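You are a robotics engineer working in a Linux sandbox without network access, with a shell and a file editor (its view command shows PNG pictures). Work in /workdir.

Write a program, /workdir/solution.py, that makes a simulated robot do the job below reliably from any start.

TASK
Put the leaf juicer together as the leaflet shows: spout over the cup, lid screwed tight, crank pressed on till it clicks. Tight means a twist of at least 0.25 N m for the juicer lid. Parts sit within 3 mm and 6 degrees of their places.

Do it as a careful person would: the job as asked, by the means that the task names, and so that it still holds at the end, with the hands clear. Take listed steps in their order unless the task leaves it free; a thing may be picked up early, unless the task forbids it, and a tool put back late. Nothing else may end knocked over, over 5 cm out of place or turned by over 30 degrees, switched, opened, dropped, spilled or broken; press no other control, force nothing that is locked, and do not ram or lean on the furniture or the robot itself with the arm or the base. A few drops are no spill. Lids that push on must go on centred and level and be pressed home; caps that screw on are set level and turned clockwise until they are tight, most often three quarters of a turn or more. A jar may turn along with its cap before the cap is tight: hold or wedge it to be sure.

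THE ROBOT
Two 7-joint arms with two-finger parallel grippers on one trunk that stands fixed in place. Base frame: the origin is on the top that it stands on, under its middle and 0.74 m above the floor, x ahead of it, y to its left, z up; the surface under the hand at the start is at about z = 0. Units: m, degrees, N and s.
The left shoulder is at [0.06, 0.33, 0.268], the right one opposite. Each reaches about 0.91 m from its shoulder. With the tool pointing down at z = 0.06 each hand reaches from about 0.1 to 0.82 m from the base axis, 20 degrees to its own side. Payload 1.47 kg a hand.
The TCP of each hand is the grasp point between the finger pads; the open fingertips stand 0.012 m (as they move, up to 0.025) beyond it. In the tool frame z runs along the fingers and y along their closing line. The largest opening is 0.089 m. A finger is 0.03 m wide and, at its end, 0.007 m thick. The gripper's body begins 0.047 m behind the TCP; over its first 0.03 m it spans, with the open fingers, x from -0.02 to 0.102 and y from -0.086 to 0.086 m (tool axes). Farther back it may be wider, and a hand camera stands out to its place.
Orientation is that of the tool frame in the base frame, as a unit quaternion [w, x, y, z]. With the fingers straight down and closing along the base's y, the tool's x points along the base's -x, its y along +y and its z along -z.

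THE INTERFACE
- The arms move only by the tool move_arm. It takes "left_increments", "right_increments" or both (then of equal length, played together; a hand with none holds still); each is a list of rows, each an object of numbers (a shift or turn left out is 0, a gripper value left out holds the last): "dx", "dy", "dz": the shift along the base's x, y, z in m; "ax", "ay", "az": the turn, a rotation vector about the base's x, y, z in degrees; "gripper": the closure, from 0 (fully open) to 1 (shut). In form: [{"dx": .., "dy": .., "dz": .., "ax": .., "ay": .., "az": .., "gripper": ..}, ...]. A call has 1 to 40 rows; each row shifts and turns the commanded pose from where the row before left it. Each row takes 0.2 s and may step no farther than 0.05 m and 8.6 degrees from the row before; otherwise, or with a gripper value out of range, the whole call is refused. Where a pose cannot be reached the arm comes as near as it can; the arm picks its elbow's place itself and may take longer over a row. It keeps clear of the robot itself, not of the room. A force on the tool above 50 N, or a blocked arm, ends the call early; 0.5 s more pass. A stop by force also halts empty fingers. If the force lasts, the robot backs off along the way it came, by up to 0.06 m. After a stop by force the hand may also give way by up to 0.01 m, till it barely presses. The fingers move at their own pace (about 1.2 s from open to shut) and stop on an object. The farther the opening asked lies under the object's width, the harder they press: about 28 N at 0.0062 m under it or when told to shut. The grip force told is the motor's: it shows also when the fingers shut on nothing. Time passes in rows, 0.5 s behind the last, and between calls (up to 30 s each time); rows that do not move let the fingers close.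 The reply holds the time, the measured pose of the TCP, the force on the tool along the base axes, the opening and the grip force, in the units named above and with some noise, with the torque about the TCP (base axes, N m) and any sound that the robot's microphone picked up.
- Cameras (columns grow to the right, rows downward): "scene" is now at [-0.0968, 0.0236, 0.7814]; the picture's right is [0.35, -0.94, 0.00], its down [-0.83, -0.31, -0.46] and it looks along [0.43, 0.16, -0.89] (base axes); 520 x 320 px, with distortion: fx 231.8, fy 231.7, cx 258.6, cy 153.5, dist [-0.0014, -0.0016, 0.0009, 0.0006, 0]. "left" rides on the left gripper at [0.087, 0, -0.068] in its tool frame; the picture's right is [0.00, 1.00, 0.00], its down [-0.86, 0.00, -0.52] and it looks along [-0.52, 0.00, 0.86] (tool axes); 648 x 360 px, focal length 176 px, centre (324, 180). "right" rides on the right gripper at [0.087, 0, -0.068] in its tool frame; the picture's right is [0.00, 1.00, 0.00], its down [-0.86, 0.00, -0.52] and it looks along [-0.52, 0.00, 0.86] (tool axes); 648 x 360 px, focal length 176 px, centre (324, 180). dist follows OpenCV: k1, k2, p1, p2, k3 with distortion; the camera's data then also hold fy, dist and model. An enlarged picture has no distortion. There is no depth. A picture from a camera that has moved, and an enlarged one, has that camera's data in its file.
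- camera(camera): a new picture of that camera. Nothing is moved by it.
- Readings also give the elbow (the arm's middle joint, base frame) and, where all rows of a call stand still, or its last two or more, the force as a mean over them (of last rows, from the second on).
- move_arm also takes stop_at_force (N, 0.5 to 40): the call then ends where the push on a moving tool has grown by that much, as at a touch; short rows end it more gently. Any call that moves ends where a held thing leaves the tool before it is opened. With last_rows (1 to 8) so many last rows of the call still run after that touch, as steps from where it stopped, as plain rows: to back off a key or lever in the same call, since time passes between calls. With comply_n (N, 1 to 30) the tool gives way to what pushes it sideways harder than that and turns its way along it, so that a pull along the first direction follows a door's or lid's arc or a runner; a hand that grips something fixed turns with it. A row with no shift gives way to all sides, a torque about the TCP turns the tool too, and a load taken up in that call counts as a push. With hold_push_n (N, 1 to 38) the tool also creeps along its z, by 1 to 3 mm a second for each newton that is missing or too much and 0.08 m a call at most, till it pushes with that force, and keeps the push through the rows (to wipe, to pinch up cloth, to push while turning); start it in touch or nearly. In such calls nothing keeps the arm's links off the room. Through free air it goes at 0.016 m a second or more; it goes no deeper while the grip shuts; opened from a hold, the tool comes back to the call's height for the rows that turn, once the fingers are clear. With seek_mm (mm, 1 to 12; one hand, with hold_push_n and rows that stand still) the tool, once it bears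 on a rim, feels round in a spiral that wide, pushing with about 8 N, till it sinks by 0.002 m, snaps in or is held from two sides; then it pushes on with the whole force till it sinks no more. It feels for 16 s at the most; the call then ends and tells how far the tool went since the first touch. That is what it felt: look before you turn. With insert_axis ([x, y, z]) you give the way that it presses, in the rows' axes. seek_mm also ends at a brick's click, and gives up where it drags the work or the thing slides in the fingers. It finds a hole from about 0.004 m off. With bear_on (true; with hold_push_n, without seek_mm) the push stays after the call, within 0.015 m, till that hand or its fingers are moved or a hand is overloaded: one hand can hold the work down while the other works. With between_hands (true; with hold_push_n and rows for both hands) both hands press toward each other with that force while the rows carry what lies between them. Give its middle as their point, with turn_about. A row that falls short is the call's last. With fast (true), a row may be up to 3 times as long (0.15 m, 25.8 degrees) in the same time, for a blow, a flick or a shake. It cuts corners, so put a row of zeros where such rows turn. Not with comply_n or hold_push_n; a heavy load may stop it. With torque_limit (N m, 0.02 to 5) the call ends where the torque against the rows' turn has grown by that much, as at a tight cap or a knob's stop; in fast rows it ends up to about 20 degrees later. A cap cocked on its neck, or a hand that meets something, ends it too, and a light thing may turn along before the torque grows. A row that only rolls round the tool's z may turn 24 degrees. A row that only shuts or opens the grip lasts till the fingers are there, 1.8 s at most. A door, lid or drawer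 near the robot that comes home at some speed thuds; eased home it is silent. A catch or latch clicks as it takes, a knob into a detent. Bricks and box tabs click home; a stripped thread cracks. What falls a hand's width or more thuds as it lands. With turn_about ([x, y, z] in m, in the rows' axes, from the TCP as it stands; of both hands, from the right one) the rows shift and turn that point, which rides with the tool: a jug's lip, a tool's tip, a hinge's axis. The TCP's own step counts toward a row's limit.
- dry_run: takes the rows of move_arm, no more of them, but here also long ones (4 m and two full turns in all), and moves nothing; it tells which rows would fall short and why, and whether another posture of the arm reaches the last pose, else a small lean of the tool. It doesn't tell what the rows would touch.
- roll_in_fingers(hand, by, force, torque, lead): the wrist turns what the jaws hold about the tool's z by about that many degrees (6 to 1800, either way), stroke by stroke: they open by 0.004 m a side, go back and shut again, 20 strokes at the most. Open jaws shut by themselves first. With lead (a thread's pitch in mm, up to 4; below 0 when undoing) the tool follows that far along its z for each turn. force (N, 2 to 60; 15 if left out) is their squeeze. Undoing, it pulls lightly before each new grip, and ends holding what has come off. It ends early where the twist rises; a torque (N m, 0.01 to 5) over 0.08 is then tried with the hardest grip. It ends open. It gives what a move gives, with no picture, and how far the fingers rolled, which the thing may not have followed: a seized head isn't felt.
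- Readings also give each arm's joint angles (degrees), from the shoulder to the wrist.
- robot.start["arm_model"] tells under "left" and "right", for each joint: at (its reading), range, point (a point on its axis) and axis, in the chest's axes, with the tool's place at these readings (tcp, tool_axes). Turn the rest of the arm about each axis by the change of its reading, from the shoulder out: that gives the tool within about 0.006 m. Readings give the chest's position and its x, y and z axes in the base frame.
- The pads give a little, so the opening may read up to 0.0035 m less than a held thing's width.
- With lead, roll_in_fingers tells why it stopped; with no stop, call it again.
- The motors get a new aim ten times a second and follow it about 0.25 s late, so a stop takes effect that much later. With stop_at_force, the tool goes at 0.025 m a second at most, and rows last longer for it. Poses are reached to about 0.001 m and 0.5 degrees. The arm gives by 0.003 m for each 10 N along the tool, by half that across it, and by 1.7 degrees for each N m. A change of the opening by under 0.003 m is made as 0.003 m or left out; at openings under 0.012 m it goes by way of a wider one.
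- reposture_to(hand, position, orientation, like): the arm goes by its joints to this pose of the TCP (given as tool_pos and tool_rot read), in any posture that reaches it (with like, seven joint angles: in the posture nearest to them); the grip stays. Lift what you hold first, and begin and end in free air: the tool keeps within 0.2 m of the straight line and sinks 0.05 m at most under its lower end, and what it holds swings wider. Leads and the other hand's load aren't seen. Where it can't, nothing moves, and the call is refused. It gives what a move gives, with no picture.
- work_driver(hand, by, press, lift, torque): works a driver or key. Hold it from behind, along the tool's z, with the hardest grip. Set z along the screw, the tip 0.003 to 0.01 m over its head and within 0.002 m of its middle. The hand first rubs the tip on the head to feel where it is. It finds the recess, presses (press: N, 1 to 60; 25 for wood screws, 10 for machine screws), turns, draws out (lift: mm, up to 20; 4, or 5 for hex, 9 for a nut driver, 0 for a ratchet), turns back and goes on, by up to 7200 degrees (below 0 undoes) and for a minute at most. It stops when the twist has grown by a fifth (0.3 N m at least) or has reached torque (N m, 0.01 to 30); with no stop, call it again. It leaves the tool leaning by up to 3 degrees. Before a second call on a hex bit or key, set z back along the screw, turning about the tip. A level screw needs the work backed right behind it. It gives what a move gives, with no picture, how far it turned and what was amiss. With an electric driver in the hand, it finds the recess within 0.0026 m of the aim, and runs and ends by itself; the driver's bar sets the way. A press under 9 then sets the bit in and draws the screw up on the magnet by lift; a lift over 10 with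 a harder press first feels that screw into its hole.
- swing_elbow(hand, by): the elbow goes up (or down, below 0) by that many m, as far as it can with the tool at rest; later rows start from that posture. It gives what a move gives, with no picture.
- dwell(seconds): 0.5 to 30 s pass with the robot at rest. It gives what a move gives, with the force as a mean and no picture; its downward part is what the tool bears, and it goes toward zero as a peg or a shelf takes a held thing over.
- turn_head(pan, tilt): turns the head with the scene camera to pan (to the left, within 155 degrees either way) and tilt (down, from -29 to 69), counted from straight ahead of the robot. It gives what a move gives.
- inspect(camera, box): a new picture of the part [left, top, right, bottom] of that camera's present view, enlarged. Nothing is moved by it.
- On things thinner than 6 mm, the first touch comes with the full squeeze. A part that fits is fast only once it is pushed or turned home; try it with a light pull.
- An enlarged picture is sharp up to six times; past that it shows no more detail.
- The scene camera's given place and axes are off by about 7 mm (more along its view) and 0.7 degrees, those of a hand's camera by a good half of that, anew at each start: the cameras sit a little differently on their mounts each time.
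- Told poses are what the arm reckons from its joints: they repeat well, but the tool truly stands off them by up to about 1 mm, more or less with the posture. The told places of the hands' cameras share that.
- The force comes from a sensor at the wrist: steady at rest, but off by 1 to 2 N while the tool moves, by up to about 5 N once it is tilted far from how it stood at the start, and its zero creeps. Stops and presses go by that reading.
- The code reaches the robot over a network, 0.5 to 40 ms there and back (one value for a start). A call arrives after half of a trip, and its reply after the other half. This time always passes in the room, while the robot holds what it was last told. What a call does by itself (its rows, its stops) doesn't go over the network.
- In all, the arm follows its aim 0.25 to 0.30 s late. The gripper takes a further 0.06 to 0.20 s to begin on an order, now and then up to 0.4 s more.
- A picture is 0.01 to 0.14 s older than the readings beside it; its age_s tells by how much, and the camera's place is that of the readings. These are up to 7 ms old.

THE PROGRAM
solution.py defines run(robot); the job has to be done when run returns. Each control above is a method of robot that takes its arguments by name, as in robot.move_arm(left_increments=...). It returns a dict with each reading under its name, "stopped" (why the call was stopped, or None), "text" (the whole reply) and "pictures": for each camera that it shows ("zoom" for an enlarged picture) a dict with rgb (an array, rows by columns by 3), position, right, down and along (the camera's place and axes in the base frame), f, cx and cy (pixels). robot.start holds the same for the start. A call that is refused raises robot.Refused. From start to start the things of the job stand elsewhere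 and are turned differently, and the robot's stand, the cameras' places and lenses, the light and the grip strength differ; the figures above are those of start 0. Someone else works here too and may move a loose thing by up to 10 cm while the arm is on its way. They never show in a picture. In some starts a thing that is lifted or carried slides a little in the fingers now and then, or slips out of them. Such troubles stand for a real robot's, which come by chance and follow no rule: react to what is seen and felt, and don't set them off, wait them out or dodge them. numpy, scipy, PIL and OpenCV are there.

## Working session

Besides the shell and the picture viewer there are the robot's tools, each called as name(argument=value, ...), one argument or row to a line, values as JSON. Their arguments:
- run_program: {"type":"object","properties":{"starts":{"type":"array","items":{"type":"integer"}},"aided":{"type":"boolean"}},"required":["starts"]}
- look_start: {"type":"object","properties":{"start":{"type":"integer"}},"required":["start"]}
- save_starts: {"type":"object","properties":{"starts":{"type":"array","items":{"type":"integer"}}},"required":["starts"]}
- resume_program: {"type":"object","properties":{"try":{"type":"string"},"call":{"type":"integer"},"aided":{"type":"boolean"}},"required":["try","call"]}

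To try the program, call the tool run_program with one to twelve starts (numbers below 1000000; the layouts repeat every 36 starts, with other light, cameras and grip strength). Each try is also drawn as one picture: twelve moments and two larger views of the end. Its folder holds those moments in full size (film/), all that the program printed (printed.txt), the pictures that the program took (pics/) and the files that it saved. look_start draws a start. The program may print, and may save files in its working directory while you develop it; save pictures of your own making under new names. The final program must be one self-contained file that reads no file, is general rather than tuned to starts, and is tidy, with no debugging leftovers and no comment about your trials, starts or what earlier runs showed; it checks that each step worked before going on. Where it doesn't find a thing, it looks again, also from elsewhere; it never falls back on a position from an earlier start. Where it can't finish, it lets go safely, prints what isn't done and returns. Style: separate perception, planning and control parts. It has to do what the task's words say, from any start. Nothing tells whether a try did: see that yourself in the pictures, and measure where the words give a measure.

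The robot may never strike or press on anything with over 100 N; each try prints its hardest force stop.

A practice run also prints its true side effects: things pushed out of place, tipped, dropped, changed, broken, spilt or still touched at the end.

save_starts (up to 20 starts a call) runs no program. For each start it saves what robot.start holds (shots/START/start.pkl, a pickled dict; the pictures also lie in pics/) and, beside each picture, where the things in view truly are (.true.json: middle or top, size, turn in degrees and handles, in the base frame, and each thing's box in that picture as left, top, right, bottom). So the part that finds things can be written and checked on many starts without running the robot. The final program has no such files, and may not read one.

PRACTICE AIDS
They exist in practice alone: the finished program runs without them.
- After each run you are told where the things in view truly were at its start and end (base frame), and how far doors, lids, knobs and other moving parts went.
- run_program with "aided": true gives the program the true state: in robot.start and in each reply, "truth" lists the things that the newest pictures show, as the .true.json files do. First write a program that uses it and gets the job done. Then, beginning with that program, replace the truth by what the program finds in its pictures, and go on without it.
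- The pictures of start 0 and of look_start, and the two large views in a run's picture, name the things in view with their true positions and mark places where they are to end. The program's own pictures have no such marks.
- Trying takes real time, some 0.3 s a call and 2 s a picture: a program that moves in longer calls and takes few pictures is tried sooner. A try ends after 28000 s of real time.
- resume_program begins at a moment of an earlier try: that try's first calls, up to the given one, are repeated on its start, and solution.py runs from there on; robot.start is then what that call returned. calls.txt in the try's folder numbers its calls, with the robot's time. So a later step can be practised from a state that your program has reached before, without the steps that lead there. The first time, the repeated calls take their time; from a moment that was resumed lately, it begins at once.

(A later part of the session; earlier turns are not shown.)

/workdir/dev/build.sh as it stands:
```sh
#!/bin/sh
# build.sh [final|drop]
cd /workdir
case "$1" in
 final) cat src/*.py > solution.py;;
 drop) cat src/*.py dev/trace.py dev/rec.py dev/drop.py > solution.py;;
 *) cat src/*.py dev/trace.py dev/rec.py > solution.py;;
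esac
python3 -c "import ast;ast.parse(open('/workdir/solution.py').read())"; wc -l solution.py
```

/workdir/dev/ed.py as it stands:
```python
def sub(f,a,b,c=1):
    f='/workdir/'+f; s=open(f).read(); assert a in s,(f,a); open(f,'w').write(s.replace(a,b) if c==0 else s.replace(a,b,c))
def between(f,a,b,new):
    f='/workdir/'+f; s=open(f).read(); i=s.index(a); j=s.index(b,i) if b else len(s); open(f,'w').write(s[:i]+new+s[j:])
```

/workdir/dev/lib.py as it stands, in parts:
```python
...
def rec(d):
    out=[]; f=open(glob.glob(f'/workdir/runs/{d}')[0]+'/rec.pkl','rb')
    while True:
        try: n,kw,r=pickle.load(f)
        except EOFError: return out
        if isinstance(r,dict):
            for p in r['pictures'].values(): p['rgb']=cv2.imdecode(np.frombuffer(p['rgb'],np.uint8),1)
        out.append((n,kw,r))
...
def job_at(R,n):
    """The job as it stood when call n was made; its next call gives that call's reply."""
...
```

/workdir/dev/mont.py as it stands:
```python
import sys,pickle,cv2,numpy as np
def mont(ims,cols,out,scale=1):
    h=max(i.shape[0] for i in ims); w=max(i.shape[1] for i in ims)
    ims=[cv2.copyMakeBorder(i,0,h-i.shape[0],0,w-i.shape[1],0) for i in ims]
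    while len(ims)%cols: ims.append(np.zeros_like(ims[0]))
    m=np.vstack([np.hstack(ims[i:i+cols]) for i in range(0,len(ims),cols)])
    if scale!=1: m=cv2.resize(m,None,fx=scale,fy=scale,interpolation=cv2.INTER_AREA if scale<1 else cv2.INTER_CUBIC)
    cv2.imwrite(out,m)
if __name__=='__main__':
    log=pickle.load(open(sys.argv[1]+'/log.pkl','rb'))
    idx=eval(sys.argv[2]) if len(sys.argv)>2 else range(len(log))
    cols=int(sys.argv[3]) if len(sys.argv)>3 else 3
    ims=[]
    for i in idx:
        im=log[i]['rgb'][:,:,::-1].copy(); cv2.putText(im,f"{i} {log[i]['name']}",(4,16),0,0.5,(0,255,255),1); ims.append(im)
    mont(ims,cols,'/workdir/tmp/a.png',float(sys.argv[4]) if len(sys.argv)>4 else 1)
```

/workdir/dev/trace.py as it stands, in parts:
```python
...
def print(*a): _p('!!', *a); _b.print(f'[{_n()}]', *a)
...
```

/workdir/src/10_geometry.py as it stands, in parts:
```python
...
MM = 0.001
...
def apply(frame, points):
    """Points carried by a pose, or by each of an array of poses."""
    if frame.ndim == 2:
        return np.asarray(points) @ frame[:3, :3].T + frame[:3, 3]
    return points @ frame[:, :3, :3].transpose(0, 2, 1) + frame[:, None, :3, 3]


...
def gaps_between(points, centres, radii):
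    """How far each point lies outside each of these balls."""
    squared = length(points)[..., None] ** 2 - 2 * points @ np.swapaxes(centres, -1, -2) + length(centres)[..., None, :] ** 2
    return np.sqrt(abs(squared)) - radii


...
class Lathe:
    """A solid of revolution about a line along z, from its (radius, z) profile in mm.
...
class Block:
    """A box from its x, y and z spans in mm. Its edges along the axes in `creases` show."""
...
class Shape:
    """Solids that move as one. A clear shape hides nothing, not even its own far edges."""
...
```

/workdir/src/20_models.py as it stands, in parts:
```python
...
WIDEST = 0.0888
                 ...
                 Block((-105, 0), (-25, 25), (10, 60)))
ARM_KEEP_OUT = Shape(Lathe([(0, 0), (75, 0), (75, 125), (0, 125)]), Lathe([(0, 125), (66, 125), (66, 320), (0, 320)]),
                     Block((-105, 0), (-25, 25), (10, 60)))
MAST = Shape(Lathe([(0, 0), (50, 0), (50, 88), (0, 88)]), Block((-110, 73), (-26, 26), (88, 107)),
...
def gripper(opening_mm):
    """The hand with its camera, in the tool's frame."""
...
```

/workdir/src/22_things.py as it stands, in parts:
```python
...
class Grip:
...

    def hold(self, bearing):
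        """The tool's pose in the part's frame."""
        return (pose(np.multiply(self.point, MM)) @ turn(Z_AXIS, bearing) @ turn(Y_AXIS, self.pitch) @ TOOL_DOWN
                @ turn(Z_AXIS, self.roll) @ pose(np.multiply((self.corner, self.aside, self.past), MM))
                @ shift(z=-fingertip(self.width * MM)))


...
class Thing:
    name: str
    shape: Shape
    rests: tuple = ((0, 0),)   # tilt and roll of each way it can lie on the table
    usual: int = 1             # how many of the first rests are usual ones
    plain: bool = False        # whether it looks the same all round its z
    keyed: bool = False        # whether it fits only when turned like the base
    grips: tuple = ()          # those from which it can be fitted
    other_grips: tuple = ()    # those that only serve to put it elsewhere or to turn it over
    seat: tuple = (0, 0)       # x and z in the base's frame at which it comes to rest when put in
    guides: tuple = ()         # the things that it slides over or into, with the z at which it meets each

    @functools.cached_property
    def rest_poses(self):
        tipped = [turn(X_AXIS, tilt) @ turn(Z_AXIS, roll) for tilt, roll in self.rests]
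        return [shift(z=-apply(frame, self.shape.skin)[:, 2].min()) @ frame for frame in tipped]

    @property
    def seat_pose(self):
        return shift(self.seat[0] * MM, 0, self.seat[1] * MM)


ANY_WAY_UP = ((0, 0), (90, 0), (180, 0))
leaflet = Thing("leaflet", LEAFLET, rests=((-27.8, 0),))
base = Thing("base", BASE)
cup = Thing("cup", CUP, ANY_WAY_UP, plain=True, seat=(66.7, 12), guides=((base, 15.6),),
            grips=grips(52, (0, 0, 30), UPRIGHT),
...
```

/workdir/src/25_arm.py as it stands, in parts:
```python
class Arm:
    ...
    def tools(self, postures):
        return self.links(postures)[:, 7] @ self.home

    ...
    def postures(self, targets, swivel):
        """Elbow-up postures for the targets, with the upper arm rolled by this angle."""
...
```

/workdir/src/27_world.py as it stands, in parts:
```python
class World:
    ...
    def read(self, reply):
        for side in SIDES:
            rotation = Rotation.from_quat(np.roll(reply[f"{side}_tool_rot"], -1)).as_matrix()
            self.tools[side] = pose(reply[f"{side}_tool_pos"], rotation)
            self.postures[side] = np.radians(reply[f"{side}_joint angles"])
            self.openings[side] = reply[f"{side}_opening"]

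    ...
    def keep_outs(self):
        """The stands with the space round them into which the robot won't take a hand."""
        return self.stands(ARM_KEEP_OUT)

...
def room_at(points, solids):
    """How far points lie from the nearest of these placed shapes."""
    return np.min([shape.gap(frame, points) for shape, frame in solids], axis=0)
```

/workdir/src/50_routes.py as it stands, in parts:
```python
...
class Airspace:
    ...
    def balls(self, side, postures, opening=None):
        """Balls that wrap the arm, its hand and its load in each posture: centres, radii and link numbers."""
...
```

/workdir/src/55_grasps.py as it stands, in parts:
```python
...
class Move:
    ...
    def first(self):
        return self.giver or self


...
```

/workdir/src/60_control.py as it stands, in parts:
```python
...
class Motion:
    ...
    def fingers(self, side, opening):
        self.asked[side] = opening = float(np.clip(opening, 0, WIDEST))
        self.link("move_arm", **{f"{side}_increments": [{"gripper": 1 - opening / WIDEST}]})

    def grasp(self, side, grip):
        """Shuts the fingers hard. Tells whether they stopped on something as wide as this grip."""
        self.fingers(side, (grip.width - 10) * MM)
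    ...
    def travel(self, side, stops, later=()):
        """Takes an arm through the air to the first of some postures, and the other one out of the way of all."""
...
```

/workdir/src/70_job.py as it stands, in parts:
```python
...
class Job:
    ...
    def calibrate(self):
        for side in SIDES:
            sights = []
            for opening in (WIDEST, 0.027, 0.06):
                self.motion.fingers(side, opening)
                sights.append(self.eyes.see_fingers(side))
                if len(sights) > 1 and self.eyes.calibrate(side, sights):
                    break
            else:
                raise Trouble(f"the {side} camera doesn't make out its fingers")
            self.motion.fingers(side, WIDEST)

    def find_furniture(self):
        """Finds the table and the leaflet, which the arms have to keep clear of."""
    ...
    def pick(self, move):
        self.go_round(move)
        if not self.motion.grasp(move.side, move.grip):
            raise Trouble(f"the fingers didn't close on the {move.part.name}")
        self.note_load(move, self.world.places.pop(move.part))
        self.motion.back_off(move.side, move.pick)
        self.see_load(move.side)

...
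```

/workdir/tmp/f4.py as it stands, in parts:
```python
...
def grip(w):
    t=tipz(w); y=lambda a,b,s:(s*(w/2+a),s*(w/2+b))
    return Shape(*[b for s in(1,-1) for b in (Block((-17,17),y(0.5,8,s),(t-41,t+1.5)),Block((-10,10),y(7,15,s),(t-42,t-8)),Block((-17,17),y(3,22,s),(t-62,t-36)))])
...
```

```bash
cd /workdir && cat > tmp/q.py <<'E'
exec(open('/workdir/dev/lib.py').read())
R=rec(sys.argv[1])
for n in range(int(sys.argv[2]),int(sys.argv[3])):
    c,k,r=R[n]
    kk={a:(len(b) if 'incr' in a else np.round(b,2) if isinstance(b,list) else b) for a,b in k.items()}
    print(n,c,kk)
    if isinstance(r,str): print('   REFUSED',r); continue
    if 'left_tool_pos' in r: print('    L',np.round(r['left_tool_pos'],3).tolist(),r['left_joint angles'],'R',np.round(r['right_tool_pos'],3).tolist(),r['right_joint angles'])
    t=[l[:300] for l in r['text'].split('\n') if not l.startswith(('left_', 'right_', 'chest', 'head', 'clock', 'stops so far')) and 'joints allow' not in l]
    if t and c not in('inspect','camera'): print('   ',t)
E
python3 tmp/q.py 027_start22 233 251
```

```text
233 reposture_to {'hand': 'right', 'position': array([ 0.34, -0.57,  0.39]), 'orientation': array([ 0.01, -0.11,  0.99,  0.  ]), 'like': array([-41.65, -19.83,   1.2 , 110.16,   1.15,  89.46, 126.3 ])}
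    L [0.242, 0.225, 0.36] [30.7, -51.7, -0.5, 135.2, -0.2, 96.6, 65.3] R [0.344, -0.566, 0.39] [-41.2, -19.7, 0.9, 110.1, 0.9, 89.6, 126.5]
234 reposture_to {'hand': 'right', 'position': array([-0.14, -0.88,  0.36]), 'orientation': array([ 0.  ,  0.54,  0.84, -0.  ]), 'like': array([-110.01,   23.45,    0.  ,   64.32,    0.  ,   92.23,  135.  ])}
    L [0.242, 0.225, 0.36] [30.7, -51.7, -0.5, 135.2, -0.2, 96.6, 65.3] R [-0.14, -0.874, 0.36] [-107.4, 23.8, -4.2, 63.9, 1.9, 92.7, 133.9]
235 reposture_to {'hand': 'left', 'position': array([ 0.03, -0.19,  0.19]), 'orientation': array([-0.  ,  0.99, -0.13, -0.  ]), 'like': array([ 93.19,  10.92,   0.  , 109.49,  -0.  ,  59.59,  78.18])}
   REFUSED it found no way there; nothing moved
236 move_arm {'left_increments': 28}
    L [0.072, -0.169, 0.216] [54.7, 7.9, 35.6, 111.0, -5.2, 63.0, 81.2] R [-0.139, -0.875, 0.36] [-107.2, 23.6, -4.2, 64.1, 1.8, 92.4, 133.9]
    ['left hand out of reach, approached as far as the arm can: row 27 (row 27: the arm would meet the other arm; short by 0.025 m and 2.0 degrees)']
237 move_arm {'left_increments': 1}
    L [0.072, -0.169, 0.216] [54.7, 7.8, 35.6, 111.1, -5.1, 62.9, 81.2] R [-0.139, -0.875, 0.36] [-107.2, 23.6, -4.2, 64.1, 1.8, 92.4, 133.9]
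238 move_arm {'left_increments': 1}
    L [0.072, -0.169, 0.216] [54.7, 7.8, 35.6, 111.1, -5.1, 62.9, 81.2] R [-0.139, -0.875, 0.36] [-107.2, 23.6, -4.2, 64.1, 1.8, 92.4, 133.9]
239 reposture_to {'hand': 'left', 'position': array([-0.04, -0.13,  0.22]), 'orientation': array([-0.01,  0.94, -0.35, -0.04]), 'like': array([ 73.59,   2.61,  26.77, 114.85,   3.15,  64.19,  57.78])}
    L [-0.036, -0.134, 0.223] [70.0, 2.4, 30.4, 115.1, 3.0, 63.9, 57.8] R [-0.139, -0.875, 0.36] [-107.3, 23.6, -4.2, 64.1, 1.9, 92.4, 133.8]
240 reposture_to {'hand': 'left', 'position': array([ 0.03, -0.19,  0.19]), 'orientation': array([0.  , 0.13, 0.99, 0.  ]), 'like': array([  93.2 ,   10.92,    0.  ,  109.49,    0.  ,   59.59, -101.81])}
   REFUSED it found no way there; nothing moved
241 move_arm {'left_increments': 40}
    L [0.011, -0.173, 0.202] [61.6, 10.3, 35.3, 111.0, -4.6, 61.0, -52.7] R [-0.139, -0.875, 0.36] [-107.2, 23.6, -4.3, 64.1, 1.9, 92.4, 133.9]
    ['left hand out of reach, approached as far as the arm can: row 30 (row 30: the arm would meet the other arm; short by 0.002 m and 4.0 degrees)']
242 move_arm {'left_increments': 1}
    L [0.011, -0.173, 0.202] [61.6, 10.3, 35.3, 111.0, -4.6, 61.0, -52.7] R [-0.139, -0.875, 0.36] [-107.2, 23.6, -4.3, 64.1, 1.9, 92.4, 133.9]
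243 move_arm {'left_increments': 1}
    L [0.011, -0.173, 0.202] [61.6, 10.3, 35.3, 111.0, -4.6, 61.0, -52.7] R [-0.139, -0.875, 0.36] [-107.2, 23.6, -4.3, 64.1, 1.9, 92.4, 133.9]
244 reposture_to {'hand': 'left', 'position': array([ 0.03, -0.19,  0.19]), 'orientation': array([0.  , 0.13, 0.99, 0.  ]), 'like': array([  93.2 ,   10.92,    0.  ,  109.49,    0.  ,   59.59, -101.81])}
   REFUSED it found no way there; nothing moved
245 move_arm {'left_increments': 15}
    L [0.011, -0.173, 0.201] [61.6, 10.3, 35.3, 111.0, -4.7, 61.1, -53.2] R [-0.139, -0.875, 0.36] [-107.2, 23.6, -4.3, 64.1, 1.9, 92.4, 133.9]
    ['left hand out of reach, approached as far as the arm can: row 2 (row 2: the arm would meet the other arm; short by 0.002 m and 3.0 degrees)']
246 move_arm {'left_increments': 1}
    L [0.011, -0.173, 0.201] [61.6, 10.3, 35.3, 111.0, -4.7, 61.1, -53.2] R [-0.139, -0.875, 0.36] [-107.2, 23.6, -4.3, 64.1, 1.9, 92.4, 133.9]
247 move_arm {'left_increments': 1}
    L [0.011, -0.173, 0.201] [61.6, 10.3, 35.3, 111.0, -4.7, 61.1, -53.2] R [-0.139, -0.875, 0.36] [-107.2, 23.6, -4.3, 64.1, 1.9, 92.4, 133.9]
248 reposture_to {'hand': 'left', 'position': array([ 0.02, -0.18,  0.36]), 'orientation': array([ 0.09,  0.92, -0.35,  0.14]), 'like': array([ 98.17,  -4.08,   2.11, 104.68, -15.23,  67.26,  63.7 ])}
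    L [0.019, -0.181, 0.359] [90.1, -4.2, 10.0, 104.7, -14.8, 67.1, 63.6] R [-0.139, -0.875, 0.36] [-107.2, 23.6, -4.3, 64.1, 1.9, 92.4, 133.9]
249 reposture_to {'hand': 'left', 'position': array([ 0.03, -0.19,  0.19]), 'orientation': array([-0.  ,  0.99, -0.13, -0.  ]), 'like': array([ 93.19,  10.92,   0.  , 109.49,  -0.  ,  59.59,  78.18])}
   REFUSED it found no way there; nothing moved
250 move_arm {'left_increments': 7}
    L [0.03, -0.188, 0.207] [92.4, 9.6, 1.3, 109.1, -1.3, 60.2, 76.8] R [-0.139, -0.875, 0.36] [-107.2, 23.6, -4.3, 64.1, 1.9, 92.4, 133.9]
    ['left hand out of reach, approached as far as the arm can: row 7 (row 7: the arm would meet the other arm; short by 0.015 m and 3.0 degrees)']
```

```bash
cd /workdir && cat > tmp/q2.py <<'E'
exec(open('/workdir/dev/lib.py').read())
R=rec('027_start22')
for n in (236,241,250,256,257,258,259,260,261,262):
    if not isinstance(R[n][2],dict) or 'left_tool_pos' not in R[n][2]: continue
    j=job_at(R,n+1); w=j.world; A=j.airspace
    c,r,l=A.balls('left',w.postures['left'][None]); c2,r2,l2=A.balls('right',w.postures['right'][None])
    g=gaps_between(c[0],c2[0],r2)-r[:,None]; i,k=np.unravel_index(g.argmin(),g.shape)
    print(n,w.tools['left'][:3,3]*1000,'open',w.openings['left'],'gap',g.min()*1000,'links',l[i],l2[k],c[0,i]*1000,r[i],c2[0,k]*1000,r2[k],'keepout',(room_at(c[0,l>=4],w.keep_outs())-r[l>=4]).min()*1000)
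    pts=apply(w.tools['left'],gripper(round(w.openings['left']*1000)).skin); print('   skin gap', gaps_between(pts,c2[0],r2).min()*1000, room_at(pts,w.keep_outs()).min()*1000)
E
python3 tmp/q2.py; ls tmp/*.py | head -80
```

```text
236 [  71.7 -169.1  216.4] open 0.0887 gap 63.09418241838978 links 8 2 [  59.57 -232.7   278.12] 0.03 [ 138.2  -354.24  268.1 ] 0.052000000000000005 keepout 1.2837848195104002
   skin gap 70.78865900938054 6.0623383624358045
241 [  10.6 -173.4  201.5] open 0.0887 gap 74.11550440991459 links 8 2 [  43.26 -230.46  261.86] 0.03 [ 138.2  -354.24  268.1 ] 0.052000000000000005 keepout 4.9017048966588375
   skin gap 78.69818095358524 8.951654845207587
tmp/c1.py
tmp/c2.py
tmp/col.py
tmp/d1.py
tmp/d2.py
tmp/d22.py
tmp/d3.py
tmp/d4.py
tmp/d5.py
tmp/d6.py
tmp/d7.py
tmp/d8.py
tmp/d9.py
tmp/dropplan.py
tmp/e1.py
tmp/f1.py
tmp/f1b.py
tmp/f2.py
tmp/f3.py
tmp/f4.py
tmp/f5.py
tmp/f6.py
tmp/f7.py
tmp/idrep.py
tmp/idset.py
tmp/idtest.py
tmp/k.py
tmp/k2.py
tmp/land.py
tmp/mem.py
tmp/o.py
tmp/o2.py
tmp/o3.py
tmp/o4.py
tmp/plan.py
tmp/prof.py
tmp/q.py
tmp/q2.py
tmp/sheet.py
tmp/slips.py
tmp/spout.py
tmp/why.pyTraceback (most recent call last):
  File "/workdir/tmp/q2.py", line 5, in <module>
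    j=job_at(R,n+1); w=j.world; A=j.airspace
  File "<string>", line 55, in job_at
KeyError: 'state'
```

```bash
cd /workdir && python3 tmp/q.py 026_start0 359 367; dev/t 026_start0 395 440 | cut -c1-220; cat tmp/dropplan.py
```

```text
359 move_arm {'left_increments': 1}
    L [0.298, 0.392, 0.214] [-35.8, -57.6, 0.2, 166.0, 26.5, 67.7, 94.6] R [0.06, -0.12, 0.36] [89.7, -51.9, 0.2, 135.3, 0.1, 96.4, -135.2]
360 move_arm {'left_increments': 3}
    L [0.298, 0.392, 0.148] [-33.7, -52.4, 0.7, 174.5, 30.5, 54.7, 89.2] R [0.06, -0.12, 0.36] [89.7, -51.9, 0.2, 135.3, 0.1, 96.4, -135.2]
361 move_arm {'left_increments': 16, 'stop_at_force': 4}
    L [0.298, 0.392, 0.074] [-48.0, -36.2, 24.9, 176.9, 60.7, 43.9, 65.3] R [0.06, -0.12, 0.36] [89.7, -51.9, 0.2, 135.3, 0.1, 96.4, -135.2]
362 dwell {'seconds': 0.5}
    L [0.298, 0.392, 0.074] [-48.0, -36.3, 24.9, 176.9, 60.7, 43.9, 65.3] R [0.06, -0.12, 0.36] [89.7, -51.9, 0.2, 135.3, 0.1, 96.4, -135.2]
363 inspect {'camera': 'left', 'box': array([171,  56, 466, 220])}
364 move_arm {'left_increments': 1}
    L [0.298, 0.393, 0.074] [-48.2, -36.2, 24.7, 176.9, 60.5, 43.9, 65.1] R [0.06, -0.12, 0.36] [89.7, -51.9, 0.2, 135.3, 0.1, 96.4, -135.2]
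365 move_arm {'left_increments': 11, 'stop_at_force': 4}
    L [0.298, 0.393, 0.073] [-48.1, -35.8, 24.8, 176.9, 60.8, 43.6, 64.8] R [0.06, -0.12, 0.36] [89.7, -51.9, 0.2, 135.3, 0.1, 96.4, -135.2]
    ["left hand out of reach, approached as far as the arm can: row 1 (row 1: the arm would meet the robot's body; short by 0.003 m and 0.0 degrees)"]
366 move_arm {'left_increments': 1}
    L [0.297, 0.394, 0.073] [-47.9, -36.2, 24.6, 177.3, 61.2, 43.3, 64.3] R [0.06, -0.12, 0.36] [89.7, -51.9, 0.2, 135.3, 0.1, 96.4, -135.2]
[395] identify left auger [82.1 15. ] -> ('auger', '[47.8 52.2 17.6] yaw 39 tilt 90.0') (aug 90 0.76) 
[395] !! Trouble: neither hand can bring the auger to its place.
[397]   go left 1 [-10. -52.   0. 135.  -0.  97. -65.] off 1
[399]   go right 2 [ 90.  -7.   0. 103.  -0.  84.  -0.] off 0
[402] identify right auger [82.3 16. ] -> ('auger', '[48.  57.4 17.6] yaw 39 tilt 90.0') (aug 90 0.67) 
[402] plan auger left pitch -25 0 seat cost 6.3 (4.4 0.4) 0.1s
[404]   go right 1 [ 10.  -7.   0. 103.  -0.  84.  -0.] off 0
[405]   go left 1 [  40.   34.   35.   94.   10.  116. -150.] off 3
[408] identify left auger [81.3 16.9] -> ('auger', '[46.9 52.2 17.6] yaw 39 tilt 90.0') (aug 90 0.75) 
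[414]   locate auger agr 0.82 v1.0 d [ 0.2  0.4 -0.1] [-0.  -0.  -0.4] [47.1 52.6 17.5] yaw 39 tilt 90.0
[420]   load auger agr 0.80 v0.9 d [-0.2 -0.3  0.5] [-0.2  0.2  0.6] [ 48.   53.5 195.3] yaw 38 tilt 90.2
[422]   go left 2 [ 25.  -6.   0. 112.  -8.  98. -19.] off 5
[424]   load auger agr 0.81 v0.9 d [-0.1 -0.1 -0. ] [-0.   0.1  0.1] [379.1 222.  192.2] yaw -135 tilt 0.7
[428]   load auger agr 0.83 v0.9 d [ 0.5  0.5 -1.2] [ 0.2 -0.1 -0.8] [380.8 222.3 164. ] yaw -134 tilt 1.1
[428]   locate basket agr 0.84 v0.4 d [ 1.  -0.2 -0.2] [0. 0. 0.] [380.1 221.6  96.8] yaw -29 tilt 0.0
[430]   touched 4.3 above target [380.4 221.3  99.8] yaw -134 tilt 0.2
[435]   locate auger agr 0.91 v0.7 d [ 0.3 -0.3  0. ] [-0.1 -0.1 -0. ] [380.4 221.3  99.5] yaw -134 tilt 0.1
[435]   locate auger agr 0.91 v0.7 d [ 0.4 -0.4  0. ] [-0.2 -0.1 -0. ] [380.5 221.3  99.5] yaw -134 tilt 0.2
[435] plan lid left pitch 0 0 seat cost 0.8 (0.0 0.0) 0.1s
[437]   go left 1 [-26.  -9.   0. 134.  -0.  55. -17.] off 2
[440] identify left lid [425.5 508.9] -> ('lid', '[424.5 508.5   0. ] yaw -157 tilt 0.0') (lid 0 0.86) (lid 0 0.78) (lid 0 0.76) (lid 0 0.74) 
exec(open('/workdir/tmp/plan.py').read().split('def simulate')[0])
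def case(seed):
    rng=np.random.default_rng(seed)
    while True:
        s=int(rng.integers(36)); w=world_for(s)
        if w is None: continue
        part=PARTS[rng.integers(8)]
        if part not in w.places: continue
        src=w.middle(part); del w.places[part]
        for p in PARTS[:PARTS.index(part)]: w.places[p]=w.places[base]@p.seat_pose; w.fitted.append(p)
        rest=part.rest_poses[rng.integers(len(part.rest_poses))]
        at=src+(w.places[base][:3,3]-src)*rng.uniform(0,1)**2; ang=rng.uniform(0,6.283); d=np.array([np.cos(ang),np.sin(ang),0])
        F=flat_pose(*at[:2],0,rng.uniform(0,360))@pose(-apply(rest,part.shape.middle)*(1,1,0))@rest
        solids=w.things()+w.stands()+[(WALLS,w.table)]
        free=lambda F: room_at(apply(F,part.shape.skin),solids).min()>0.001
        if not free(F): continue
        hit=False
        for k in range(int(rng.exponential(0.1)/0.004)):
            G=pose(0.004*d)@F
            if not free(G): hit=True; break
            F=G
        if hit: F=pose(-d*rng.exponential(0.008))@F
        if not w.on_table(apply(F,part.shape.middle)[None],0.01)[0] or not free(F): continue
        w.places[part]=F
        names=[t.name for t in w.places if t is not part]+['mast','lfoot','rfoot','wall']
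        gaps=[sh.gap(f,apply(F,part.shape.skin)).min() for sh,f in w.things(without=[part])+w.stands()+[(WALLS,w.table)]]
        return s,w,part,sorted(zip(np.round(np.multiply(gaps,1000)).astype(int).tolist(),names))[:2]
if __name__=='__main__':
  for seed in eval(sys.argv[1]):
    s,w,part,near=case(seed); A=Airspace(w); P=Planner(w,A); t0=time.time()
    try:
        m=P.next_move(part); f=m.first; r=f'{"pass " if m.giver else ""}{f.side} p{f.grip.pitch} r{f.grip.roll} {"seat" if m.seats else "stage %d"%tilt_of(m.target)} {m.cost:.1f}'
    except Trouble: r='FAIL'
    print(seed,s,part.name,'tilt',round(tilt_of(w.places[part])),w.middle(part)[:2],near,r,f'{time.time()-t0:.1f}s',flush=True)
```

```bash
cd /workdir && (python3 tmp/dropplan.py "range(0,150)" > tmp/dp_a1.txt & python3 tmp/dropplan.py "range(150,300)" > tmp/dp_a2.txt; wait); cat > tmp/e1.py <<'E'
exec(open('dev/ed.py').read())
sub('src/20_models.py','''ARM_KEEP_OUT = Shape(Lathe([(0, 0), (75, 0), (75, 125), (0, 125)]), Lathe([(0, 125), (66, 125), (66, 320), (0, 320)]),
                     Block((-105, 0), (-25, 25), (10, 60)))''','''ARM_KEEP_OUT = Shape(Lathe([(0, 0), (74, 0), (74, 320), (0, 320)]), Block((-105, 0), (-25, 25), (10, 60)))''')
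sub('src/70_job.py','''            self.motion.fingers(side, WIDEST)
            try:
                self.motion.travel(side, pick.postures, move.first.drop.postures)''','''            self.motion.fingers(side, move.first.grip.opening)
            try:
                self.motion.travel(side, pick.postures, move.first.drop.postures)''')
E
python3 tmp/e1.py; grep -n "spare" src/*.py | cut -c1-200; grep -c FAIL tmp/dp_a?.txt; grep FAIL tmp/dp_a?.txt
```

```text
src/10_geometry.py:121:    """A function's results for many rows, worked out a few at a time to spare memory."""
src/22_things.py:22:    spare: float = 16      # how much wider the fingers come on
src/22_things.py:85:             grips=tuple(Grip(8.5, (0, 0, 5.5), aside=aside, spare=10.5) for aside in (21.5, -21.5)),
src/22_things.py:86:             other_grips=tuple(Grip(8.5, (0, 0, 2.5), pitch, aside=aside, corner=math.copysign(15, pitch), spare=10.5)
src/22_things.py:97:HUB_PRESS = Grip(0, (0, 0, 20.6), past=-4, spare=0)
src/30_views.py:184:        spare = centre @ centre - shape.radius ** 2
src/30_views.py:185:        near = rays @ centre > (np.sqrt(spare) if spare > 0 else -np.inf)
src/55_grasps.py:111:                fingers = apply(holds, gripper(round(grip.width + grip.spare)).skin)
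src/55_grasps.py:114:                sites = self.sites(side, grip.width + grip.spare, place @ holds, self.lift(part, place), ignored)
src/55_grasps.py:176:        sites = self.sites(side, grip.width + min(grip.spare, 12), tools, lift, [part, *self.in_line(part, pairs[0][1])])
src/70_job.py:159:        motion.fingers(side, (grip.width + grip.spare) * MM)
src/70_job.py:161:        lowest = apply(tool, gripper(round(grip.width + grip.spare)).skin)[:, 2].min()
src/70_job.py:232:        self.motion.fingers(move.side, (move.grip.width + min(move.grip.spare, 12)) * MM)
tmp/dp_a1.txt:3
tmp/dp_a2.txt:1
tmp/dp_a1.txt:1 16 lid tilt 0 [0.1  0.22] [(5, 'base'), (29, 'cup')] FAIL 0.6s
tmp/dp_a1.txt:63 8 sieve tilt 90 [-0.    0.28] [(4, 'lfoot'), (170, 'base')] FAIL 0.1s
tmp/dp_a1.txt:125 16 lid tilt 0 [0.09 0.23] [(13, 'base'), (13, 'lfoot')] FAIL 0.4s
tmp/dp_a2.txt:269 33 bowl tilt 90 [0.82 0.16] [(25, 'leaflet'), (92, 'wall')] FAIL 0.1s
```

```bash
cd /workdir && cat > tmp/e1.py <<'E'
exec(open('dev/ed.py').read())
sub('src/22_things.py','''    def hold(self, bearing):''','''    @property
    def coming(self):
        return self.width + self.spare

    @property
    def leaving(self):
        return self.width + min(self.spare, 12)

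    def hold(self, bearing):''')
import re
for f in ('src/55_grasps.py','src/70_job.py'):
    s=open(f).read()
    s=s.replace('(grip.width + grip.spare) * MM','grip.coming * MM').replace('grip.width + grip.spare','grip.coming').replace('(move.grip.width + min(move.grip.spare, 12)) * MM','move.grip.leaving * MM').replace('grip.width + min(grip.spare, 12)','grip.leaving').replace('move.first.grip.opening','move.first.grip.coming * MM')
    open(f,'w').write(s)
sub('src/60_control.py','''        self.asked[side] = opening = float(np.clip(opening, 0, WIDEST))
        self.link("move_arm", **{f"{side}_increments": [{"gripper": 1 - opening / WIDEST}]})
''','''        opening = float(np.clip(opening, 0, WIDEST))
        if opening != self.asked[side] or abs(opening - self.world.openings[side]) > 2 * MM:
            self.asked[side] = opening
            self.link("move_arm", **{f"{side}_increments": [{"gripper": 1 - opening / WIDEST}]})
''')
E
python3 tmp/e1.py; (python3 tmp/dropplan.py "range(0,150)" > tmp/dp_b1.txt & python3 tmp/dropplan.py "range(150,300)" > tmp/dp_b2.txt; wait);  grep FAIL tmp/dp_b?.txt; dev/build.sh drop
```

```text
tmp/dp_b1.txt:1 16 lid tilt 0 [0.1  0.22] [(5, 'base'), (29, 'cup')] FAIL 0.7s
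tmp/dp_b1.txt:63 8 sieve tilt 90 [-0.    0.28] [(4, 'lfoot'), (170, 'base')] FAIL 0.3s
tmp/dp_b1.txt:121 10 crank tilt 0 [0.27 0.32] [(19, 'base'), (77, 'cup')] FAIL 1.9s
tmp/dp_b1.txt:124 28 crank tilt 0 [ 0.18 -0.35] [(17, 'rfoot'), (151, 'leaflet')] FAIL 0.5s
tmp/dp_b1.txt:125 16 lid tilt 0 [0.09 0.23] [(13, 'base'), (13, 'lfoot')] FAIL 0.4s
tmp/dp_b2.txt:186 27 cup tilt 90 [ 0.16 -0.23] [(5, 'base'), (45, 'rfoot')] FAIL 0.6s
tmp/dp_b2.txt:201 10 crank tilt 90 [0.27 0.31] [(2, 'base'), (59, 'cup')] FAIL 4.5s
tmp/dp_b2.txt:269 33 bowl tilt 90 [0.82 0.16] [(25, 'leaflet'), (92, 'wall')] FAIL 0.1s
tmp/dp_b2.txt:278 25 basket tilt 0 [0.15 0.31] [(3, 'lfoot'), (87, 'base')] FAIL 0.6s
tmp/dp_b2.txt:295 22 seal ring tilt 0 [ 0.05 -0.24] [(3, 'rfoot'), (72, 'base')] FAIL 0.4s
2566 solution.py
```

run_program(
  starts=[36,38,40,43,45,47],
)

```text
start 36: the program ran to its end; ended at 334 s after 271 calls; force stops 0; side effects: none; picture: runs/028_start36/film.png
truly, at the start (base frame, m): juice cup middle [0.521, 0.388, 0.026], turned -133.0 degrees; foam sieve middle [0.701, 0.464, 0.012], turned 28.0 degrees; spouted bowl middle [0.221, 0.184, 0.035], turned 116.0 degrees; strainer basket middle [0.056, 0.203, 0.031], turned -150.0 degrees; seal ring middle [0.44, 0.123, 0.005], turned 13.0 degrees; juicer auger middle [0.332, 0.36, 0.053], turned 9.0 degrees; juicer lid middle [0.425, 0.509, 0.022], turned -156.0 degrees; juicer crank middle [0.563, 0.178, 0.011], turned -4.0 degrees; juicer leaflet middle [0.221, 0.594, 0.133], turned 34.0 degrees
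truly, at the end (base frame, m): juice cup middle [0.427, 0.268, 0.038], turned -163.0 degrees; foam sieve middle [0.427, 0.268, 0.062], turned -37.0 degrees; spouted bowl middle [0.378, -0.052, 0.022], turned -73.0 degrees; strainer basket middle [0.056, 0.203, 0.031], turned -150.0 degrees; seal ring middle [0.44, 0.123, 0.005], turned 13.0 degrees; juicer auger middle [0.332, 0.36, 0.053], turned 9.0 degrees; juicer lid middle [0.425, 0.509, 0.022], turned -156.0 degrees; juicer crank middle [0.563, 0.178, 0.011], turned -4.0 degrees
[129] DROP sieve [610.3 355.7 190. ] yaw -6 tilt 0.5
[129] Trouble: the sieve slipped out of the fingers.
[152] DROP sieve [724.5 347.1 170. ] yaw -8 tilt 0.1
[152] Trouble: the sieve slipped out of the fingers.
[205] DROP bowl [328.3 212.4 166.3] yaw 69 tilt 0.9
[205] Trouble: the bowl slipped out of the fingers.
[231] DROP bowl [375.7 174.4 234.5] yaw -20 tilt 72.2
[231] Trouble: the bowl slipped out of the fingers.
[251] Trouble: the bowl doesn't sit in the fingers as it should.
[254] Trouble: the bowl doesn't sit in the fingers as it should.
[257] Trouble: the bowl doesn't sit in the fingers as it should.
[260] Trouble: the bowl doesn't sit in the fingers as it should.
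[263] Trouble: the bowl doesn't sit in the fingers as it should.
[267] Trouble: the bowl doesn't sit in the fingers as it should.
[267] Giving up: the bowl doesn't sit in the fingers as it should. Not done: put in the bowl, put in the basket, put in the seal ring, put in the auger, put in the lid, screw tight the lid, put in the crank, press home the crank.
[271] cpu 38.1

start 38: the program ran to its end; ended at 592 s after 426 calls; force stops 0; side effects: none; picture: runs/028_start38/film.png
truly, at the start (base frame, m): juice cup middle [0.27, -0.4, 0.026], turned 47.0 degrees; foam sieve middle [0.495, -0.309, 0.012], turned 113.0 degrees; spouted bowl middle [0.234, -0.106, 0.035], turned 149.0 degrees; strainer basket middle [0.089, -0.2, 0.031], turned 90.0 degrees; seal ring middle [0.274, -0.016, 0.005], turned 148.0 degrees; juicer auger middle [0.407, -0.138, 0.053], turned -139.0 degrees; juicer lid middle [0.464, -0.498, 0.022], turned 40.0 degrees; juicer crank middle [0.577, -0.552, 0.011], turned 105.0 degrees; juicer leaflet middle [0.594, -0.036, 0.133], turned -55.0 degrees
truly, at the end (base frame, m): juice cup middle [0.339, -0.284, 0.038], turned 81.0 degrees; foam sieve middle [0.339, -0.284, 0.062], turned 98.0 degrees; spouted bowl middle [0.304, -0.25, 0.113], turned -45.0 degrees; juicer auger middle [0.293, -0.239, 0.152], turned -171.0 degrees; juicer lid middle [0.293, -0.239, 0.157], turned 79.0 degrees; juicer crank middle [0.317, -0.262, 0.211], turned -45.0 degrees
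[185] DROP seal ring [ 295.3 -219.5  212.4] yaw 13 tilt 0.3
[185] Trouble: the seal ring slipped out of the fingers.
[238] DROP auger [ 378.1 -160.9  169.5] yaw -6 tilt 0.5
[238] Trouble: the auger slipped out of the fingers.
[425] The juicer is put together.
[426] cpu 33.5

start 40: the program ran to its end; ended at 424 s after 321 calls; force stops 0; side effects: none; picture: runs/028_start40/film.png
truly, at the start (base frame, m): juice cup middle [0.641, -0.305, 0.026], turned -85.0 degrees; foam sieve middle [0.435, -0.543, 0.012], turned -51.0 degrees; spouted bowl middle [0.386, -0.112, 0.035], turned -61.0 degrees; strainer basket middle [0.263, 0.009, 0.031], turned 113.0 degrees; seal ring middle [0.017, 0.145, 0.005], turned 0.0 degrees; juicer auger middle [0.092, 0.021, 0.053], turned -64.0 degrees; juicer lid middle [0.496, -0.152, 0.022], turned 63.0 degrees; juicer crank middle [0.445, -0.368, 0.011], turned 44.0 degrees; juicer leaflet middle [0.59, 0.022, 0.133], turned -48.0 degrees
truly, at the end (base frame, m): juice cup middle [0.339, -0.285, 0.038], turned -25.0 degrees; foam sieve middle [0.339, -0.285, 0.062], turned -17.0 degrees; spouted bowl middle [0.406, -0.202, 0.021], turned 12.0 degrees; strainer basket middle [0.263, 0.009, 0.031], turned 113.0 degrees; seal ring middle [0.017, 0.145, 0.005], turned 0.0 degrees; juicer auger middle [0.092, 0.021, 0.053], turned -64.0 degrees; juicer lid middle [0.496, -0.152, 0.022], turned 63.0 degrees; juicer crank middle [0.446, -0.364, 0.011], turned 50.0 degrees; juicer leaflet middle [0.59, 0.022, 0.133], turned -48.0 degrees
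[103] DROP sieve [ 434.5 -500.   162.6] yaw 6 tilt 0.0
[103] Trouble: the sieve slipped out of the fingers.
[126] DROP sieve [ 394.9 -319.7  175.9] yaw 12 tilt 0.5
[126] Trouble: the sieve slipped out of the fingers.
[161]    [refused] reposture_to it found no way there; nothing moved
[196] DROP bowl [ 360.8 -137.4  164.6] yaw -57 tilt 0.3
[196] Trouble: the bowl slipped out of the fingers.
[221] DROP bowl [ 306.2 -184.4  254.7] yaw -34 tilt 76.5
[221] Trouble: the bowl slipped out of the fingers.
[240] Trouble: the fingers didn't get round the bowl.
[255] Trouble: the fingers didn't get round the bowl.
[271] Trouble: the fingers didn't get round the bowl.
[287] Trouble: the fingers didn't get round the bowl.
[302] Trouble: the fingers didn't get round the bowl.
[317] Trouble: the fingers didn't get round the bowl.
[317] Giving up: the fingers didn't get round the bowl. Not done: put in the bowl, put in the basket, put in the seal ring, put in the auger, put in the lid, screw tight the lid, put in the crank, press home the crank.
[321] cpu 40.2

start 43: the program ran to its end; ended at 626 s after 516 calls; force stops 0; side effects: none; picture: runs/028_start43/film.png
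truly, at the start (base frame, m): juice cup middle [0.334, -0.466, 0.026], turned 103.0 degrees; foam sieve middle [0.47, -0.239, 0.012], turned 48.0 degrees; spouted bowl middle [0.15, -0.197, 0.035], turned -68.0 degrees; strainer basket middle [0.242, -0.033, 0.031], turned -53.0 degrees; seal ring middle [0.135, 0.126, 0.005], turned -60.0 degrees; juicer auger middle [0.348, -0.1, 0.053], turned -80.0 degrees; juicer lid middle [0.685, -0.558, 0.022], turned -150.0 degrees; juicer crank middle [0.547, -0.467, 0.011], turned 92.0 degrees; juicer leaflet middle [0.616, -0.039, 0.133], turned -28.0 degrees
truly, at the end (base frame, m): juice cup middle [0.34, -0.285, 0.038], turned 8.0 degrees; foam sieve middle [0.355, -0.269, 0.076], turned -106.0 degrees; spouted bowl middle [0.15, -0.197, 0.035], turned -68.0 degrees; strainer basket middle [0.242, -0.033, 0.031], turned -53.0 degrees; seal ring middle [0.135, 0.126, 0.005], turned -60.0 degrees; juicer auger middle [0.348, -0.1, 0.053], turned -80.0 degrees; juicer lid middle [0.685, -0.558, 0.022], turned -150.0 degrees; juicer crank middle [0.547, -0.467, 0.011], turned 92.0 degrees
[56] DROP cup [ 346.7 -333.4  152.4] yaw 93 tilt 0.1
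[56] Trouble: the cup slipped out of the fingers.
[86] DROP cup [ 429.9 -395.9  244.3] yaw 156 tilt 133.6
[86] Trouble: the cup slipped out of the fingers.
[156] DROP sieve [ 348.6 -280.9  160.1] yaw 0 tilt 0.4
[156] Trouble: the sieve slipped out of the fingers.
[179] DROP sieve [ 337.4 -285.1  158. ] yaw 45 tilt 0.6
[179] Trouble: the sieve slipped out of the fingers.
[210] Trouble: the sieve isn't where it was.
[248] Trouble: the sieve isn't where it was.
[273] Trouble: the sieve isn't where it was.
[301] Trouble: the sieve isn't where it was.
[327] Trouble: the sieve isn't where it was.
[353] Trouble: the sieve isn't where it was.
[380] Trouble: the sieve isn't where it was.
[407] Trouble: the sieve isn't where it was.
[435] Trouble: the sieve isn't where it was.
[462] Trouble: the sieve isn't where it was.
[488] Trouble: the sieve isn't where it was.
[514] Trouble: the sieve isn't where it was.
[514] Giving up: the sieve isn't where it was. Not done: put in the sieve, put in the bowl, put in the basket, put in the seal ring, put in the auger, put in the lid, screw tight the lid, put in the crank, press home the crank.
[516] cpu 116.0

start 45: the program ran to its end; ended at 539 s after 407 calls; force stops 0; side effects: juicer bowl on the floor; picture: runs/028_start45/film.png
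truly, at the start (base frame, m): juice cup middle [0.71, -0.446, 0.026], turned -78.0 degrees; foam sieve middle [0.528, -0.509, 0.012], turned 172.0 degrees; spouted bowl middle [0.437, -0.199, 0.035], turned 157.0 degrees; strainer basket middle [0.228, 0.027, 0.031], turned -25.0 degrees; seal ring middle [0.041, -0.128, 0.005], turned 27.0 degrees; juicer auger middle [0.155, -0.052, 0.053], turned -155.0 degrees; juicer lid middle [0.541, -0.336, 0.022], turned -70.0 degrees; juicer crank middle [0.401, -0.433, 0.011], turned 174.0 degrees; juicer leaflet middle [0.561, -0.034, 0.133], turned -49.0 degrees
truly, at the end (base frame, m): juice cup middle [0.339, -0.285, 0.038], turned -167.0 degrees; foam sieve middle [0.339, -0.285, 0.062], turned -74.0 degrees; strainer basket middle [0.228, 0.027, 0.031], turned -25.0 degrees; seal ring middle [0.041, -0.128, 0.005], turned 27.0 degrees; juicer auger middle [0.155, -0.052, 0.053], turned -155.0 degrees; juicer lid middle [0.54, -0.335, 0.022], turned -70.0 degrees; juicer crank middle [0.401, -0.433, 0.011], turned 174.0 degrees; juicer leaflet middle [0.561, -0.034, 0.133], turned -49.0 degrees
[72] DROP cup [ 553.1 -339.5  216.7] yaw 51 tilt 1.5
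[72] Trouble: the cup slipped out of the fingers.
[116]    [refused] reposture_to it found no way there; nothing moved
[158] DROP sieve [ 503.7 -448.7  170.9] yaw 20 tilt 0.6
[158] Trouble: the sieve slipped out of the fingers.
[213] DROP bowl [ 315.3 -237.6  162.6] yaw -69 tilt 0.2
[213] Trouble: the bowl slipped out of the fingers.
[229] Trouble: the fingers didn't get round the bowl.
[244] Trouble: the fingers didn't get round the bowl.
[260] Trouble: the fingers didn't get round the bowl.
[283] DROP bowl [ 242.3 -323.1  241. ] yaw -172 tilt 71.3
[283] Trouble: the bowl slipped out of the fingers.
[326] Trouble: the bowl wasn't found.
[366] Trouble: the bowl wasn't found.
[407] Trouble: the bowl wasn't found.
[407] Giving up: the bowl wasn't found. Not done: put in the bowl, put in the basket, put in the seal ring, put in the auger, put in the lid, screw tight the lid, put in the crank, press home the crank.
[407] cpu 106.3

start 47: the program ran to its end; ended at 279 s after 234 calls; force stops 0; side effects: none; picture: runs/028_start47/film.png
truly, at the start (base frame, m): juice cup middle [0.282, -0.518, 0.026], turned -109.0 degrees; foam sieve middle [0.515, -0.28, 0.012], turned -84.0 degrees; spouted bowl middle [0.26, -0.067, 0.035], turned 105.0 degrees; strainer basket middle [0.174, -0.011, 0.031], turned -171.0 degrees; seal ring middle [0.25, -0.203, 0.005], turned -146.0 degrees; juicer auger middle [0.366, -0.115, 0.053], turned -104.0 degrees; juicer lid middle [0.548, -0.591, 0.022], turned 21.0 degrees; juicer crank middle [0.165, -0.413, 0.011], turned 164.0 degrees; juicer leaflet middle [0.658, -0.141, 0.133], turned -45.0 degrees
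truly, at the end (base frame, m): juice cup middle [0.338, -0.356, 0.038], turned -48.0 degrees; foam sieve middle [0.338, -0.355, 0.062], turned -147.0 degrees; spouted bowl middle [0.325, -0.118, 0.029], turned -44.0 degrees; strainer basket middle [0.174, -0.011, 0.031], turned -171.0 degrees; seal ring middle [0.25, -0.203, 0.005], turned -146.0 degrees; juicer auger middle [0.367, -0.115, 0.053], turned -104.0 degrees; juicer lid middle [0.548, -0.591, 0.022], turned 21.0 degrees; juicer leaflet middle [0.658, -0.141, 0.133], turned -45.0 degrees
[95] DROP sieve [ 408.9 -335.6  173.9] yaw -9 tilt 0.7
[95] Trouble: the sieve slipped out of the fingers.
[119] DROP sieve [ 467.9 -284.   163.6] yaw -8 tilt 0.4
[119] Trouble: the sieve slipped out of the fingers.
[171] Trouble: the bowl slipped out of the fingers.
[197] Trouble: the bowl slipped out of the fingers.
[222] DROP bowl [ 311.3 -263.5  169.1] yaw -20 tilt 0.4
[222] Trouble: the bowl slipped out of the fingers.
[226] Trouble: neither hand can bring the bowl to its place.
[230] Trouble: neither hand can bring the bowl to its place.
[234] Trouble: neither hand can bring the bowl to its place.
[234] Giving up: neither hand can bring the bowl to its place. Not done: put in the bowl, put in the basket, put in the seal ring, put in the auger, put in the lid, screw tight the lid, put in the crank, press home the crank.
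[234] cpu 42.7
```

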